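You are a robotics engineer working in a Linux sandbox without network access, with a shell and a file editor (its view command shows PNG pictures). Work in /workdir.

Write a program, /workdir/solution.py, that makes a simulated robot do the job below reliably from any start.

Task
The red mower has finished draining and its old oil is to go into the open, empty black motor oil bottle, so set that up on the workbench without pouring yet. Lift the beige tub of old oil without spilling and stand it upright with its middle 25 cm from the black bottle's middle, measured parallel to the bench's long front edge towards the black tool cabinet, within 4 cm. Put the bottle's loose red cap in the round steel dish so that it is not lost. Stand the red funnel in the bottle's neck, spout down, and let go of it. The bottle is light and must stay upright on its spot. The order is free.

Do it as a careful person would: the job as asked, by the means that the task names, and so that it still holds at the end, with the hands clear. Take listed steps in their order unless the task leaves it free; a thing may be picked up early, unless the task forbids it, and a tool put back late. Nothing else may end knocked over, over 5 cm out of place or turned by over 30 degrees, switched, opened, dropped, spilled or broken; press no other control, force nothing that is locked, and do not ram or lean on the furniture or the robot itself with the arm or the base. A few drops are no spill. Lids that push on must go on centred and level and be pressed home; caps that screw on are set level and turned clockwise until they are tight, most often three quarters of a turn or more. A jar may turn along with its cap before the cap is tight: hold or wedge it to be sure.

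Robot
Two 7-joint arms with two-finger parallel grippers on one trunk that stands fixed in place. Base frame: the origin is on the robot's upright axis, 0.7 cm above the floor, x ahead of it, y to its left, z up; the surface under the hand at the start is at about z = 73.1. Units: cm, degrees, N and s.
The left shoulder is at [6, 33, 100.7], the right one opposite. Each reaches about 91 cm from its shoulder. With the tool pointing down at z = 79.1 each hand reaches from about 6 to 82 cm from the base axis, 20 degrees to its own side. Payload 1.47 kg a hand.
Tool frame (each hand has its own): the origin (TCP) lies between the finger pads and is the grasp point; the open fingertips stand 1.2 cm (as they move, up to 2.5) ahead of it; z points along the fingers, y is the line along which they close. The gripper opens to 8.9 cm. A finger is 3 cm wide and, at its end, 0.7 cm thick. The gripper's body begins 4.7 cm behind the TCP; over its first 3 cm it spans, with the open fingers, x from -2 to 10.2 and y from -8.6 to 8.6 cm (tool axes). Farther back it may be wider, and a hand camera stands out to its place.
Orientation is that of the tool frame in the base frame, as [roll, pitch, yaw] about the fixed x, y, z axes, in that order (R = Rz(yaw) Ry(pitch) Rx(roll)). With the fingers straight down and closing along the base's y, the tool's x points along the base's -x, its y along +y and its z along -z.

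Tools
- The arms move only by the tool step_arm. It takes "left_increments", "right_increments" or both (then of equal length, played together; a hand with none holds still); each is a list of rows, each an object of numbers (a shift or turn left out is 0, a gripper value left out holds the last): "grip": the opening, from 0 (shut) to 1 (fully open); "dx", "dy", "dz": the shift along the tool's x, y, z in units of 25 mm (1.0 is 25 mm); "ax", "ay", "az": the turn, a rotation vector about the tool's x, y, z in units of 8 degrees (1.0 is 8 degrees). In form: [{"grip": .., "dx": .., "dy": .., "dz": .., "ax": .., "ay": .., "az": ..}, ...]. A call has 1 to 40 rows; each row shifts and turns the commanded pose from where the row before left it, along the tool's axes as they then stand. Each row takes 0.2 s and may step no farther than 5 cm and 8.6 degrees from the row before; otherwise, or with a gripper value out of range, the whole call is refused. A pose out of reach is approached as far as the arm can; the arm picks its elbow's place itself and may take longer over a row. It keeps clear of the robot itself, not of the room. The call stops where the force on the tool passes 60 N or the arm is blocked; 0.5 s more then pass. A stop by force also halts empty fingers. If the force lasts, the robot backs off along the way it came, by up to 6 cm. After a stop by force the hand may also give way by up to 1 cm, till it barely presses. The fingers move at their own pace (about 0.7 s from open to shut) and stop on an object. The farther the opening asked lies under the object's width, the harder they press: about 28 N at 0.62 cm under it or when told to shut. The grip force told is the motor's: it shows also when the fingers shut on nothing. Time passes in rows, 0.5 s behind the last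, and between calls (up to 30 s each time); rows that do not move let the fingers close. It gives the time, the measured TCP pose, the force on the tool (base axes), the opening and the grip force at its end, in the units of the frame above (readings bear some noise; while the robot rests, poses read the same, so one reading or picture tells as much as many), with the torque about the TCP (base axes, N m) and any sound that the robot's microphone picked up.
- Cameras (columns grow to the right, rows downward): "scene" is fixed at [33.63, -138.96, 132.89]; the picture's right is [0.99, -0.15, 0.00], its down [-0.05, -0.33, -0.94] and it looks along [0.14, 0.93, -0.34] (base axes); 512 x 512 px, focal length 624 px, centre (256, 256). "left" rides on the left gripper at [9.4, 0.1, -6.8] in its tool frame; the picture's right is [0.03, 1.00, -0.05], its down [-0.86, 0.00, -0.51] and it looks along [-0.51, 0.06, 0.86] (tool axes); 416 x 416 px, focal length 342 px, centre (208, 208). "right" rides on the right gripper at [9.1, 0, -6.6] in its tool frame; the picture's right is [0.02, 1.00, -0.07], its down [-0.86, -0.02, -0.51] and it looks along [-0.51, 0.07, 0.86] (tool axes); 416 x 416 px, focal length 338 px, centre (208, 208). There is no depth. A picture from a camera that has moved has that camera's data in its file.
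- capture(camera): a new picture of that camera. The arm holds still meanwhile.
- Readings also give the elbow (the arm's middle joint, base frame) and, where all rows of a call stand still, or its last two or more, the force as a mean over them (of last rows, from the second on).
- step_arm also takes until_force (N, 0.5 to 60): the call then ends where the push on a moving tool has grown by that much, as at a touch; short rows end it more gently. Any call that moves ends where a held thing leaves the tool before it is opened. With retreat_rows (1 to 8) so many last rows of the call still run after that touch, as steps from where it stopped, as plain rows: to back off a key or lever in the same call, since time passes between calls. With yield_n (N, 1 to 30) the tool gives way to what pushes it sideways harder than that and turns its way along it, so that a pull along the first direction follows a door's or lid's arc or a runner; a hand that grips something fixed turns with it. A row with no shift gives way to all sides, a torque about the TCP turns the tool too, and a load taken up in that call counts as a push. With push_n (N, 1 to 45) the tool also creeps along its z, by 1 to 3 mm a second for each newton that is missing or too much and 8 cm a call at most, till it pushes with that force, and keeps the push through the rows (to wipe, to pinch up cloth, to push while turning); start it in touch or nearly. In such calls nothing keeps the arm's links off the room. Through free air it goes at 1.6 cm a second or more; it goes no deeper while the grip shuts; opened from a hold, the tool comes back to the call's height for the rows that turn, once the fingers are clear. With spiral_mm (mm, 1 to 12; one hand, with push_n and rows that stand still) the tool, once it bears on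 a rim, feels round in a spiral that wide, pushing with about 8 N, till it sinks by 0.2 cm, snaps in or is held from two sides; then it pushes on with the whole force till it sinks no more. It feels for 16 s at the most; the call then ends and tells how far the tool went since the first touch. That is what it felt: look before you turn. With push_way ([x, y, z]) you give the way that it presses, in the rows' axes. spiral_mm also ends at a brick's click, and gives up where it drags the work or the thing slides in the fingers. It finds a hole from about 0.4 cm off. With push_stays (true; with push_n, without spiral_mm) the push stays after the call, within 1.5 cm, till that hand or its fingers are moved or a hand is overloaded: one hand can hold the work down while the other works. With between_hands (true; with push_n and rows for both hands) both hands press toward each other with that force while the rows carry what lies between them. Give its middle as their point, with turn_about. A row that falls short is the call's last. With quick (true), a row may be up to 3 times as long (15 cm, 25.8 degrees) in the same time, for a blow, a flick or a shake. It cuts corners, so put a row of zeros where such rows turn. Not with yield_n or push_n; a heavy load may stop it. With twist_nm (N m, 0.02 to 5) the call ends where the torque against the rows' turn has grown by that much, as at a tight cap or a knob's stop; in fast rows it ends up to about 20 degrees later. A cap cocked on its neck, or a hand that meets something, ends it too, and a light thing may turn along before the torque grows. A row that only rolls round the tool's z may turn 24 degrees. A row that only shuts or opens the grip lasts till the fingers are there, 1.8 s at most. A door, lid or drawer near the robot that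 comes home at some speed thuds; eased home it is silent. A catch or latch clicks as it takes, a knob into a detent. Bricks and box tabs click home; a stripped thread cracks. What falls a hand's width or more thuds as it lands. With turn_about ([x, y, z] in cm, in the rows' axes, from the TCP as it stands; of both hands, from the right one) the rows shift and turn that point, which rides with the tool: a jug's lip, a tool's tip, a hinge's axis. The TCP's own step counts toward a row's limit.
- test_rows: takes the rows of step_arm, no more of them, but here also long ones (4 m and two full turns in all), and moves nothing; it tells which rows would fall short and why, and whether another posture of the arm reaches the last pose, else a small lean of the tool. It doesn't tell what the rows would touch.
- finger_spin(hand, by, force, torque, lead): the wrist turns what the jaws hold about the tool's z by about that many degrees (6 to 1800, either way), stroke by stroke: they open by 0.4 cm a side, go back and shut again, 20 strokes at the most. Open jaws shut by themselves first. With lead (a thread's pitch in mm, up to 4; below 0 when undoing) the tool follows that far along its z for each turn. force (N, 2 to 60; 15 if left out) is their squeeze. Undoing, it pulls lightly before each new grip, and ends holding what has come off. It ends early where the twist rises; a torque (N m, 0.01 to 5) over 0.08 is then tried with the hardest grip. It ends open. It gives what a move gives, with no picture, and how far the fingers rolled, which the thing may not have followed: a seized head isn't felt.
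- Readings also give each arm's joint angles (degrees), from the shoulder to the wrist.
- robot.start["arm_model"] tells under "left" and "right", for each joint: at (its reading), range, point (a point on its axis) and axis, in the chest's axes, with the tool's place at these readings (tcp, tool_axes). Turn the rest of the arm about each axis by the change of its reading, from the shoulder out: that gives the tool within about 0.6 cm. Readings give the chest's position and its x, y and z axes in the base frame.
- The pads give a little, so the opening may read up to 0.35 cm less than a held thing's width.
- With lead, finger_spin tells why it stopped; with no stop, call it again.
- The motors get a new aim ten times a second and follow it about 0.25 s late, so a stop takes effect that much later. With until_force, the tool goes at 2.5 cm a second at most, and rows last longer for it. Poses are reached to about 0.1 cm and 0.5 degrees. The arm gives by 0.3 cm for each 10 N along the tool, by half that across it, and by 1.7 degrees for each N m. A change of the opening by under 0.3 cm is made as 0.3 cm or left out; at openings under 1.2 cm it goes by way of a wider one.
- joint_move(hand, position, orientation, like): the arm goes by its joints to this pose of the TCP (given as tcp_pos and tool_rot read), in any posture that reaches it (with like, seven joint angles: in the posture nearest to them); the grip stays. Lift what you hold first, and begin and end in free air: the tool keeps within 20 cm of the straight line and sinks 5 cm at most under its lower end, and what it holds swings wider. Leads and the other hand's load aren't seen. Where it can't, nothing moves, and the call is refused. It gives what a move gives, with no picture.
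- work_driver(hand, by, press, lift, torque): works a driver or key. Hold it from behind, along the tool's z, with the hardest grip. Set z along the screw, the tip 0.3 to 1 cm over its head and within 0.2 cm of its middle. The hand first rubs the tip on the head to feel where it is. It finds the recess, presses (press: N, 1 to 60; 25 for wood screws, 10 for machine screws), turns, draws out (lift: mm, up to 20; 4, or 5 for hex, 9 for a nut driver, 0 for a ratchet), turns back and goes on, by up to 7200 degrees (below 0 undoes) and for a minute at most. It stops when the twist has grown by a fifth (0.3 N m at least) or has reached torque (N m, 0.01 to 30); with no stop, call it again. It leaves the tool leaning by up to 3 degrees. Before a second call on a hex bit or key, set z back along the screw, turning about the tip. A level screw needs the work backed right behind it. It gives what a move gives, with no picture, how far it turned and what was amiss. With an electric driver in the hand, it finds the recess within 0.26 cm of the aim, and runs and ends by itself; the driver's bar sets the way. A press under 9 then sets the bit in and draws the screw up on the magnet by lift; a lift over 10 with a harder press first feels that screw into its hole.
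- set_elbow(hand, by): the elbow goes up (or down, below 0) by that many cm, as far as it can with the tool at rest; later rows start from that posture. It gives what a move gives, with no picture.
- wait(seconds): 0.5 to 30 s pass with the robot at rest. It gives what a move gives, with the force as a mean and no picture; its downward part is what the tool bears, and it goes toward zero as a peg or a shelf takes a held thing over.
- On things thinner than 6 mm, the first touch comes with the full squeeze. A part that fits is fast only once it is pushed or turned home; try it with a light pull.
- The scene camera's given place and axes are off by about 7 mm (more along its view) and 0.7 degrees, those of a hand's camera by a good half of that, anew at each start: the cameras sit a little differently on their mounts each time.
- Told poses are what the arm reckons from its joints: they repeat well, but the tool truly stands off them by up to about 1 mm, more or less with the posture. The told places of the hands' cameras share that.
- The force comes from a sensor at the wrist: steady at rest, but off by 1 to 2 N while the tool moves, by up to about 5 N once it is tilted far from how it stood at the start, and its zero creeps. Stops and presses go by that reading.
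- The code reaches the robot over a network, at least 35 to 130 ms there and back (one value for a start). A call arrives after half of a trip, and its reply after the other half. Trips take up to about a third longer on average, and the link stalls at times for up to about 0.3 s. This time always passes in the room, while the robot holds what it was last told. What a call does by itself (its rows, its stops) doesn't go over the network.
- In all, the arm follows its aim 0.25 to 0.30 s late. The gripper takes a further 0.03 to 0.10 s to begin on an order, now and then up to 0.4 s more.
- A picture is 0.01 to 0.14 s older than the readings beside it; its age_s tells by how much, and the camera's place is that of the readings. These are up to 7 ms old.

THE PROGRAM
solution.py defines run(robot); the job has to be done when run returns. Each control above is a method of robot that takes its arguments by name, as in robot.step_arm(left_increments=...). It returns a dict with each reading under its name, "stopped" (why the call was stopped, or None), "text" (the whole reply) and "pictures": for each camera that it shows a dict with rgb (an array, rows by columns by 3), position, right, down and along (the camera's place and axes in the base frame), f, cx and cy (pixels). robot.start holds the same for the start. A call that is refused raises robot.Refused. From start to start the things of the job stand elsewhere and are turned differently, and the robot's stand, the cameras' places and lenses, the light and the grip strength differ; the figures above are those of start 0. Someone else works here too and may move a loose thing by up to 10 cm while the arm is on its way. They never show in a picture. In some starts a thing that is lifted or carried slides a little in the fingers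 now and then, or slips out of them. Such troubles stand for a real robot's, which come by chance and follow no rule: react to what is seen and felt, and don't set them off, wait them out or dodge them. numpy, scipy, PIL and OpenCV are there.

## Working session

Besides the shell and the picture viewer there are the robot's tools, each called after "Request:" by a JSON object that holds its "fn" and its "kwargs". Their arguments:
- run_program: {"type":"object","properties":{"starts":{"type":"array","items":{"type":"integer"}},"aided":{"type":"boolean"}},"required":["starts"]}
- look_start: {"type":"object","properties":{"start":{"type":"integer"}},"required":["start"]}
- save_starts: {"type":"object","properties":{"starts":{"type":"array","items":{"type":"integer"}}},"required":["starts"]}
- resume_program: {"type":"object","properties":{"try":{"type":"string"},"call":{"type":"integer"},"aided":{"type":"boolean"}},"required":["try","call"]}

Start 0 reads:
time_s: 0.0
left_tcp_pos: [31.97, 2.5, 113.9]
left_tool_rot: [-180.0, 0.0, -180.0]
left_force: [0.0, 0.0, 0.0]
left_moment: [0.0, 0.0, 0.0]
left_opening: 8.87
left_grip_force: 0.0
left_joint angles: [40.8, -13.6, 7.4, 102.8, 1.7, 90.7, -132.0]
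left_elbow: [4.19, 33.69, 130.42]
right_tcp_pos: [42.14, -47.53, 116.96]
right_tool_rot: [-180.0, 0.0, -179.9]
right_force: [0.0, 0.0, 0.0]
right_moment: [0.0, 0.0, 0.0]
right_opening: 8.87
right_grip_force: 0.0
right_joint angles: [-59.0, -16.5, 29.4, 97.8, 8.0, 96.6, 150.3]
right_elbow: [6.2, -28.31, 130.09]
chest position: [-0.01, 0.01, 100.7]
chest axes: [[1.0, 0.0003, 0.0], [-0.0003, 1.0, 0.0], [0.0, 0.0, 1.0]]
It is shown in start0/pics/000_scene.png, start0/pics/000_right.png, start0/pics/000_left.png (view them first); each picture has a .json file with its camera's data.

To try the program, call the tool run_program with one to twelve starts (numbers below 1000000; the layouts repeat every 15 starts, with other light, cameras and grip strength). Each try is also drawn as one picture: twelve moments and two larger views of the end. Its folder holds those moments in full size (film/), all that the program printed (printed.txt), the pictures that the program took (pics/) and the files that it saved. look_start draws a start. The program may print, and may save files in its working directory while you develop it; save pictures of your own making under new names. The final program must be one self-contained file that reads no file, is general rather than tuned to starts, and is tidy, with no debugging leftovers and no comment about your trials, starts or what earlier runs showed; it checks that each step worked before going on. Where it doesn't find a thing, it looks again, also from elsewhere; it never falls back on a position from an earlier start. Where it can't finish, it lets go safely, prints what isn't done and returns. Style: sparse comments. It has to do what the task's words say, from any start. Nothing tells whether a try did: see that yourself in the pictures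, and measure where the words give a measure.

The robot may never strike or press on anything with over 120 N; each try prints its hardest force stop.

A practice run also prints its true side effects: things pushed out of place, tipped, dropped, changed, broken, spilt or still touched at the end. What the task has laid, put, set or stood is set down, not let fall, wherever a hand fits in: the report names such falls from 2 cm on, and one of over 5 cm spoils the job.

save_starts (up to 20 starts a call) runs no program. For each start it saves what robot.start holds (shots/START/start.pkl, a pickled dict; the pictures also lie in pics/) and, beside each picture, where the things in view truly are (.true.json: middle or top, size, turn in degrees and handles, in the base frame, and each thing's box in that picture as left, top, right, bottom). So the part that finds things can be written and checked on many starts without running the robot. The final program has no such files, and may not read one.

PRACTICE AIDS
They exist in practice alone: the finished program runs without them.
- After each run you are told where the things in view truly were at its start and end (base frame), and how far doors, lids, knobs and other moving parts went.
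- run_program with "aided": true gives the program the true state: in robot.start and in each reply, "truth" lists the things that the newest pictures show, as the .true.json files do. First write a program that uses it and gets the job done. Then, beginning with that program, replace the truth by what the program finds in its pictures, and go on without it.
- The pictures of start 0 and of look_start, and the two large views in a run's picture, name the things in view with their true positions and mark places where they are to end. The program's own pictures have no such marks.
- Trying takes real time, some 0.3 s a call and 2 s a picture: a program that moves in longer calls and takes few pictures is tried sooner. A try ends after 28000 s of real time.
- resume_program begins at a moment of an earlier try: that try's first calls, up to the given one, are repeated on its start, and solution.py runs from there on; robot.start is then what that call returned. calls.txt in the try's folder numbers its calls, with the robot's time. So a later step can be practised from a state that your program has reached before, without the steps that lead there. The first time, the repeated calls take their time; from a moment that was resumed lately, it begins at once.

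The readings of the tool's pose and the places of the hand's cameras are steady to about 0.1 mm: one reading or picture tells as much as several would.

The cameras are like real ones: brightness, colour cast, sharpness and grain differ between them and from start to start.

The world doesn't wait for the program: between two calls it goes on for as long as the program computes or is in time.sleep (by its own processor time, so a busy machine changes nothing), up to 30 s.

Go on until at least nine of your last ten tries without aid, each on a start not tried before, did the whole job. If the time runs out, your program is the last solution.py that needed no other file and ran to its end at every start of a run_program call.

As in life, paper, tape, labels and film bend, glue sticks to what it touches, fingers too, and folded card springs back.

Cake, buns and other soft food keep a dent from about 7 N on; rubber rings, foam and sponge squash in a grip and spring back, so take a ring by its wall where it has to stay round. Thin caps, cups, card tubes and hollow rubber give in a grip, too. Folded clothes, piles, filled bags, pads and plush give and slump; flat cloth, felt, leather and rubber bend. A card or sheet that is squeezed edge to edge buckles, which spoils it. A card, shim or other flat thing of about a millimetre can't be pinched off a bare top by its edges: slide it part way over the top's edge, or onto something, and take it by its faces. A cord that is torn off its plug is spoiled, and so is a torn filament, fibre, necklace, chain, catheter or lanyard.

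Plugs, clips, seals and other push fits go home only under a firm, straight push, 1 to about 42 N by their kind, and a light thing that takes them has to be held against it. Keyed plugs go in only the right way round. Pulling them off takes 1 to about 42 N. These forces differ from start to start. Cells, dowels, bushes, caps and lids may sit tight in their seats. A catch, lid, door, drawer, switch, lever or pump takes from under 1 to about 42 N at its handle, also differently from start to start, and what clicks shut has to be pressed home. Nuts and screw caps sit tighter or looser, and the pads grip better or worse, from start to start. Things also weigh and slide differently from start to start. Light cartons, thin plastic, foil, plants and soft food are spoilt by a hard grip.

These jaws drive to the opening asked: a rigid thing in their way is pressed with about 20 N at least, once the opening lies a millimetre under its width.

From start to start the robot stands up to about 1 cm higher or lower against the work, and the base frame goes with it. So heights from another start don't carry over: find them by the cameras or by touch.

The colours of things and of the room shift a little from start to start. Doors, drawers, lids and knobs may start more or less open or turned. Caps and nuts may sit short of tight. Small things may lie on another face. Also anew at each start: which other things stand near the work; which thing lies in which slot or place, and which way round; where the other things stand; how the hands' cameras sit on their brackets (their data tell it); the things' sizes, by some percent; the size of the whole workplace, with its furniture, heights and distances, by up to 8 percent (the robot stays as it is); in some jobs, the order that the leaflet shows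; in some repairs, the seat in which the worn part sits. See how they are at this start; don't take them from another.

```bash
cd /workdir; ls -laR . | head -50; cat start0/pics/*.json; nproc; python3 -V
```

```text
.:
total 16
drwxr-xr-x  4 agent agent 4096 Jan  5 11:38 .
drwxr-xr-x 22 root  root  4096 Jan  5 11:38 ..
drwxr-xr-x  2 agent agent 4096 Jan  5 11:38 pics
drwxr-xr-x  3 agent agent 4096 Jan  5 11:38 start0

./pics:
total 8
drwxr-xr-x 2 agent agent 4096 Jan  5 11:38 .
drwxr-xr-x 4 agent agent 4096 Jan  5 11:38 ..

./start0:
total 12
drwxr-xr-x 3 agent agent 4096 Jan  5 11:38 .
drwxr-xr-x 4 agent agent 4096 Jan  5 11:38 ..
drwxr-xr-x 2 agent agent 4096 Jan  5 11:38 pics

./start0/pics:
total 884
drwxr-xr-x 2 agent agent   4096 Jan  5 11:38 .
drwxr-xr-x 3 agent agent   4096 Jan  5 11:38 ..
-rw-r--r-- 1 agent agent    195 Jan  1  1970 000_left.json
-rw-r--r-- 1 agent agent 242197 Jan  1  1970 000_left.png
-rw-r--r-- 1 agent agent    197 Jan  1  1970 000_right.json
-rw-r--r-- 1 agent agent 260465 Jan  1  1970 000_right.png
-rw-r--r-- 1 agent agent    196 Jan  1  1970 000_scene.json
-rw-r--r-- 1 agent agent 374091 Jan  1  1970 000_scene.png
{"position": [22.61, 2.49, 120.8], "right": [-0.0298, 0.9979, 0.0561], "down": [0.8623, -0.0027, 0.5063], "along": [0.5055, 0.0635, -0.8605], "f": 342.5, "cx": 208.0, "cy": 208.0, "age_s": 0.017}{"position": [33.1, -47.36, 123.52], "right": [-0.0187, 0.9974, 0.0693], "down": [0.8613, -0.0191, 0.5077], "along": [0.5078, 0.0691, -0.8587], "f": 338.0, "cx": 208.0, "cy": 208.0, "age_s": 0.016}{"position": [33.63, -138.96, 132.89], "right": [0.9884, -0.1518, 0.0], "down": [-0.051, -0.3323, -0.9418], "along": [0.143, 0.9309, -0.3362], "f": 624.4, "cx": 256.0, "cy": 256.0, "age_s": 0.042}2
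Python 3.13.15
```

View /workdir/start0/pics/000_scene.png

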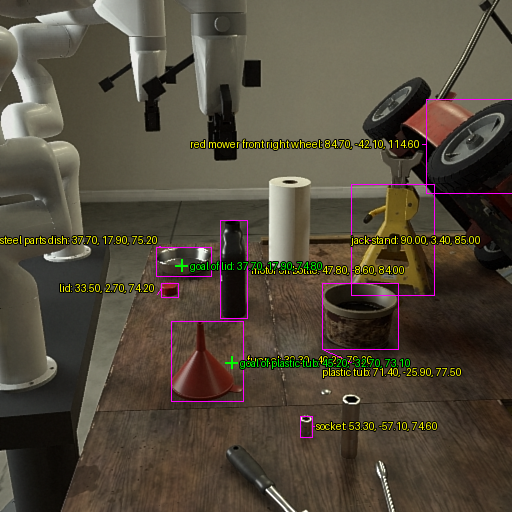

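View /workdir/start0/pics/000_right.png

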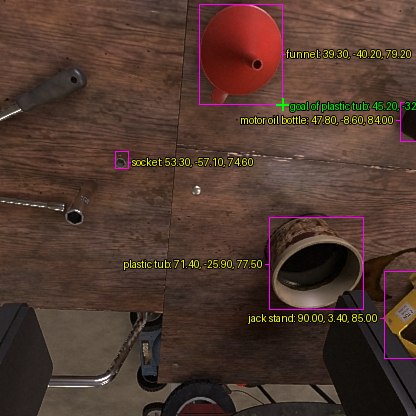

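View /workdir/start0/pics/000_left.png

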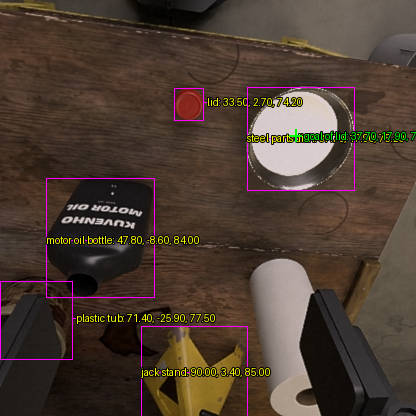

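Request:
{"fn": "save_starts", "kwargs": {"starts": [0,1,2,3,4,5,6,7,8,9,10,11,12,13,14]}}

```text
shots/0: start.pkl, pics/000_scene.true.json, pics/000_right.true.json, pics/000_left.true.json
shots/1: start.pkl, pics/000_scene.true.json, pics/000_right.true.json, pics/000_left.true.json
shots/2: start.pkl, pics/000_scene.true.json, pics/000_right.true.json, pics/000_left.true.json
shots/3: start.pkl, pics/000_scene.true.json, pics/000_right.true.json, pics/000_left.true.json
shots/4: start.pkl, pics/000_scene.true.json, pics/000_right.true.json, pics/000_left.true.json
shots/5: start.pkl, pics/000_scene.true.json, pics/000_right.true.json, pics/000_left.true.json
shots/6: start.pkl, pics/000_scene.true.json, pics/000_right.true.json, pics/000_left.true.json
shots/7: start.pkl, pics/000_scene.true.json, pics/000_right.true.json, pics/000_left.true.json
shots/8: start.pkl, pics/000_scene.true.json, pics/000_right.true.json, pics/000_left.true.json
shots/9: start.pkl, pics/000_scene.true.json, pics/000_right.true.json, pics/000_left.true.json
shots/10: start.pkl, pics/000_scene.true.json, pics/000_right.true.json, pics/000_left.true.json
shots/11: start.pkl, pics/000_scene.true.json, pics/000_right.true.json, pics/000_left.true.json
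shots/12: start.pkl, pics/000_scene.true.json, pics/000_right.true.json, pics/000_left.true.json
shots/13: start.pkl, pics/000_scene.true.json, pics/000_right.true.json, pics/000_left.true.json
shots/14: start.pkl, pics/000_scene.true.json, pics/000_right.true.json, pics/000_left.true.json
```

```bash
cd /workdir; ls -R shots | head -40
```

```text
shots:
0
1
10
11
12
13
14
2
3
4
5
6
7
8
9

shots/0:
pics
start.pkl

shots/0/pics:
000_left.json
000_left.png
000_left.true.json
000_right.json
000_right.png
000_right.true.json
000_scene.json
000_scene.png
000_scene.true.json

shots/1:
pics
start.pkl

shots/1/pics:
000_left.json
000_left.png
000_left.true.json
```

```bash
cd /workdir; cat shots/0/pics/*.true.json; python3 -c "
import pickle
d=pickle.load(open('shots/0/start.pkl','rb'))
for k,v in d.items():
    if k=='pictures':
        for c,p in v.items(): print(c,{a:(b if a!='rgb' else b.shape) for a,b in p.items()})
    else: print(k,':',v)
"; pip list 2>/dev/null
```

```text
{"time_s": 0.0, "things": [{"name": "funnel", "centre": [39.3, -40.2, 79.2], "size": [13.1, 11.2, 12.1], "yaw": -25.0, "tilt": 0, "foot_top_z": [73.1, 85.3]}, {"name": "motor oil bottle", "centre": [47.8, -8.6, 84.0], "size": [11.4, 5.6, 21.7], "yaw": -96.0, "tilt": 0, "foot_top_z": [73.1, 94.8], "box": [46, 178, 154, 297]}, {"name": "jack stand", "centre": [90.0, 3.4, 85.0], "size": [17.9, 19.6, 23.8], "yaw": -116.0, "tilt": 0, "foot_top_z": [73.1, 96.9], "box": [141, 326, 247, 416]}, {"name": "lid", "centre": [33.5, 2.7, 74.2], "size": [3.8, 3.8, 2.1], "yaw": -97.0, "tilt": 0, "foot_top_z": [73.1, 75.3], "box": [174, 88, 203, 120]}, {"name": "steel parts dish", "centre": [37.7, 17.9, 75.2], "size": [14.6, 14.2, 4.1], "yaw": 158.0, "tilt": 0, "foot_top_z": [73.1, 77.2], "box": [247, 87, 354, 190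]}, {"name": "plastic tub", "centre": [71.4, -25.9, 77.5], "size": [14.2, 13.9, 8.7], "yaw": -112.0, "tilt": 0, "foot_top_z": [73.1, 81.8], "box": [0, 281, 72, 359]}, {"name": "workbench top", "top": [55.2, -38.5, 73.1], "size": [144.8, 68.0], "yaw": -96.0}, {"name": "red mower front right wheel", "centre": [84.7, -42.1, 114.6], "moves": "turns", "axis": [0.68, -0.07, -0.73], "pivot": [84.7, -42.1, 114.6], "now": -0.0, "shut_open": [0.0, 360.0]}, {"name": "socket", "centre": [53.3, -57.1, 74.6], "size": [1.9, 1.7, 2.9], "yaw": -49.0, "tilt": 0, "foot_top_z": [73.1, 76.0]}]}{"time_s": 0.0, "things": [{"name": "funnel", "centre": [39.3, -40.2, 79.2], "size": [13.1, 11.2, 12.1], "yaw": -25.0, "tilt": 0, "foot_top_z": [73.1, 85.3], "box": [199, 4, 282, 104]}, {"name": "motor oil bottle", "centre": [47.8, -8.6, 84.0], "size": [11.4, 5.6, 21.7], "yaw": -96.0, "tilt": 0, "foot_top_z": [73.1, 94.8], "box": [400, 102, 416, 141]}, {"name": "jack stand", "centre": [90.0, 3.4, 85.0], "size": [17.9, 19.6, 23.8], "yaw": -116.0, "tilt": 0, "foot_top_z": [73.1, 96.9], "box": [384, 271, 416, 358]}, {"name": "lid", "centre": [33.5, 2.7, 74.2], "size": [3.8, 3.8, 2.1], "yaw": -97.0, "tilt": 0, "foot_top_z": [73.1, 75.3]}, {"name": "steel parts dish", "centre": [37.7, 17.9, 75.2], "size": [14.6, 14.2, 4.1], "yaw": 158.0, "tilt": 0, "foot_top_z": [73.1, 77.2]}, {"name": "plastic tub", "centre": [71.4, -25.9, 77.5], "size": [14.2, 13.9, 8.7], "yaw": -112.0, "tilt": 0, "foot_top_z": [73.1, 81.8], "box": [269, 217, 363, 309]}, {"name": "workbench top", "top": [55.2, -38.5, 73.1], "size": [144.8, 68.0], "yaw": -96.0}, {"name": "red mower front right wheel", "centre": [84.7, -42.1, 114.6], "moves": "turns", "axis": [0.68, -0.07, -0.73], "pivot": [84.7, -42.1, 114.6], "now": -0.0, "shut_open": [0.0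, 360.0]}, {"name": "socket", "centre": [53.3, -57.1, 74.6], "size": [1.9, 1.7, 2.9], "yaw": -49.0, "tilt": 0, "foot_top_z": [73.1, 76.0], "box": [115, 151, 128, 168]}]}{"time_s": 0.0, "things": [{"name": "funnel", "centre": [39.3, -40.2, 79.2], "size": [13.1, 11.2, 12.1], "yaw": -25.0, "tilt": 0, "foot_top_z": [73.1, 85.3], "box": [171, 321, 243, 401]}, {"name": "motor oil bottle", "centre": [47.8, -8.6, 84.0], "size": [11.4, 5.6, 21.7], "yaw": -96.0, "tilt": 0, "foot_top_z": [73.1, 94.8], "box": [220, 220, 247, 318]}, {"name": "jack stand", "centre": [90.0, 3.4, 85.0], "size": [17.9, 19.6, 23.8], "yaw": -116.0, "tilt": 0, "foot_top_z": [73.1, 96.9], "box": [351, 184, 434, 295]}, {"name": "lid", "centre": [33.5, 2.7, 74.2], "size": [3.8, 3.8, 2.1], "yaw": -97.0, "tilt": 0, "foot_top_z": [73.1, 75.3], "box": [161, 283, 178, 297]}, {"name": "steel parts dish", "centre": [37.7, 17.9, 75.2], "size": [14.6, 14.2, 4.1], "yaw": 158.0, "tilt": 0, "foot_top_z": [73.1, 77.2], "box": [156, 247, 211, 276]}, {"name": "plastic tub", "centre": [71.4, -25.9, 77.5], "size": [14.2, 13.9, 8.7], "yaw": -112.0, "tilt": 0, "foot_top_z": [73.1, 81.8], "box": [322, 283, 398, 349]}, {"name": "workbench top", "top": [55.2, -38.5, 73.1], "size": [144.8, 68.0], "yaw": -96.0}, {"name": "red mower front right wheel", "centre": [84.7, -42.1, 114.6], "moves": "turns", "axis": [0.68, -0.07, -0.73], "pivot": [84.7, -42.1, 114.6], "now": -0.0, "shut_open": [0.0, 360.0], "box": [426, 99, 512, 193]}, {"name": "socket", "centre": [53.3, -57.1, 74.6], "size": [1.9, 1.7, 2.9], "yaw": -49.0, "tilt": 0, "foot_top_z": [73.1, 76.0], "box": [300, 416, 312, 437]}]}stopped : None
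text : time_s: 0.0
left_tcp_pos: [31.97, 2.5, 113.9]
left_tool_rot: [-180.0, 0.0, -180.0]
left_force: [0.0, 0.0, 0.0]
left_moment: [0.0, 0.0, 0.0]
left_opening: 8.87
left_grip_force: 0.0
left_joint angles: [40.8, -13.6, 7.4, 102.8, 1.7, 90.7, -132.0]
left_elbow: [4.19, 33.69, 130.42]
right_tcp_pos: [42.14, -47.53, 116.96]
right_tool_rot: [-180.0, 0.0, -179.9]
right_force: [0.0, 0.0, 0.0]
right_moment: [0.0, 0.0, 0.0]
right_opening: 8.87
right_grip_force: 0.0
right_joint angles: [-59.0, -16.5, 29.4, 97.8, 8.0, 96.6, 150.3]
right_elbow: [6.2, -28.31, 130.09]
chest position: [-0.01, 0.01, 100.7]
chest axes: [[1.0, 0.0003, 0.0], [-0.0003, 1.0, 0.0], [0.0, 0.0, 1.0]]
time_s : 0.0
left_tcp_pos : [31.97, 2.5, 113.9]
left_tool_rot : [-180.0, 0.0, -180.0]
left_force : [0.0, 0.0, 0.0]
left_moment : [0.0, 0.0, 0.0]
left_opening : 8.87
left_grip_force : 0.0
left_joint angles : [40.8, -13.6, 7.4, 102.8, 1.7, 90.7, -132.0]
left_elbow : [4.19, 33.69, 130.42]
right_tcp_pos : [42.14, -47.53, 116.96]
right_tool_rot : [-180.0, 0.0, -179.9]
right_force : [0.0, 0.0, 0.0]
right_moment : [0.0, 0.0, 0.0]
right_opening : 8.87
right_grip_force : 0.0
right_joint angles : [-59.0, -16.5, 29.4, 97.8, 8.0, 96.6, 150.3]
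right_elbow : [6.2, -28.31, 130.09]
chest position : [-0.01, 0.01, 100.7]
chest axes : [[1.0, 0.0003, 0.0], [-0.0003, 1.0, 0.0], [0.0, 0.0, 1.0]]
scene {'position': array([  33.63, -138.96,  132.89]), 'right': array([ 0.9884, -0.1518,  0.    ]), 'down': array([-0.051 , -0.3323, -0.9418]), 'along': array([ 0.143 ,  0.9309, -0.3362]), 'f': 624.4, 'cx': 256.0, 'cy': 256.0, 'age_s': 0.042, 'rgb': (512, 512, 3)}
right {'position': array([ 33.1 , -47.36, 123.52]), 'right': array([-0.0187,  0.9974,  0.0693]), 'down': array([ 0.8613, -0.0191,  0.5077]), 'along': array([ 0.5078,  0.0691, -0.8587]), 'f': 338.0, 'cx': 208.0, 'cy': 208.0, 'age_s': 0.016, 'rgb': (416, 416, 3)}
left {'position': array([ 22.61,   2.49, 120.8 ]), 'right': array([-0.0298,  0.9979,  0.0561]), 'down': array([ 0.8623, -0.0027,  0.5063]), 'along': array([ 0.5055,  0.0635, -0.8605]), 'f': 342.5, 'cx': 208.0, 'cy': 208.0, 'age_s': 0.017, 'rgb': (416, 416, 3)}
arm_model : {'left': {'at': [40.81, -13.59, 7.36, 102.76, 1.74, 90.71, -131.99], 'range': [[-175.0, 175.0], [-116.0, 118.0], [-175.0, 175.0], [-3.0, 181.0], [-175.0, 175.0], [-95.0, 178.0], [-175.0, 175.0]], 'point': [[6.0, 33.0, 0.0], [6.0, 33.0, 0.0], [0.79, 37.5, 28.48], [4.18, 33.68, 29.7], [26.87, 8.15, 37.88], [26.87, 8.15, 37.88], [31.95, 2.51, 28.18]], 'axis': [[0.0, 0.0, -1.0], [0.6535, 0.7569, 0.0], [0.1778, -0.1535, -0.972], [0.7424, 0.6693, 0.0301], [-0.6693, 0.7429, -0.0126], [0.7429, 0.6694, -0.0003], [0.0001, 0.0003, 1.0]], 'slides': [False, False, False, False, False, False, False], 'tcp': [31.95, 2.5, 13.2], 'tool_axes': [[-1.0, -0.0004, 0.0001], [-0.0004, 1.0, -0.0003], [-0.0001, -0.0003, -1.0]]}, 'right': {'at': [-58.99, -16.46, 29.41, 97.75, 8.02, 96.63, 150.28], 'range': [[-175.0, 175.0], [-116.0, 118.0], [-175.0, 175.0], [-3.0, 181.0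], [-175.0, 175.0], [-95.0, 178.0], [-175.0, 175.0]], 'point': [[6.0, -33.0, 0.0], [6.0, -33.0, 0.0], [1.72, -25.88, 28.1], [6.19, -28.31, 29.39], [35.52, -43.77, 40.96], [35.52, -43.77, 40.96], [42.12, -47.54, 31.26]], 'axis': [[0.0, 0.0, 1.0], [0.8571, 0.5151, 0.0], [-0.146, 0.2429, 0.959], [0.504, 0.8524, -0.1392], [0.8632, -0.4916, 0.1152], [0.4949, 0.8689, -0.0005], [-0.0004, -0.0003, -1.0]], 'slides': [False, False, False, False, False, False, False], 'tcp': [42.12, -47.54, 16.28], 'tool_axes': [[-1.0, -0.001, 0.0004], [-0.001, 1.0, -0.0003], [-0.0004, -0.0003, -1.0]]}}
```

```bash
cd /workdir; mkdir -p my; python3 -c "
from PIL import Image
for g in range(4):
    ss=list(range(g*4,min(15,g*4+4)))
    im=Image.new('RGB',(512+832,512*len(ss)))
    for i,s in enumerate(ss):
        im.paste(Image.open(f'shots/{s}/pics/000_scene.png'),(0,512*i))
        im.paste(Image.open(f'shots/{s}/pics/000_right.png'),(512,512*i))
        im.paste(Image.open(f'shots/{s}/pics/000_left.png'),(512+416,512*i))
    im.save(f'my/g{g}.png')
"
```

```text
(no output)
```

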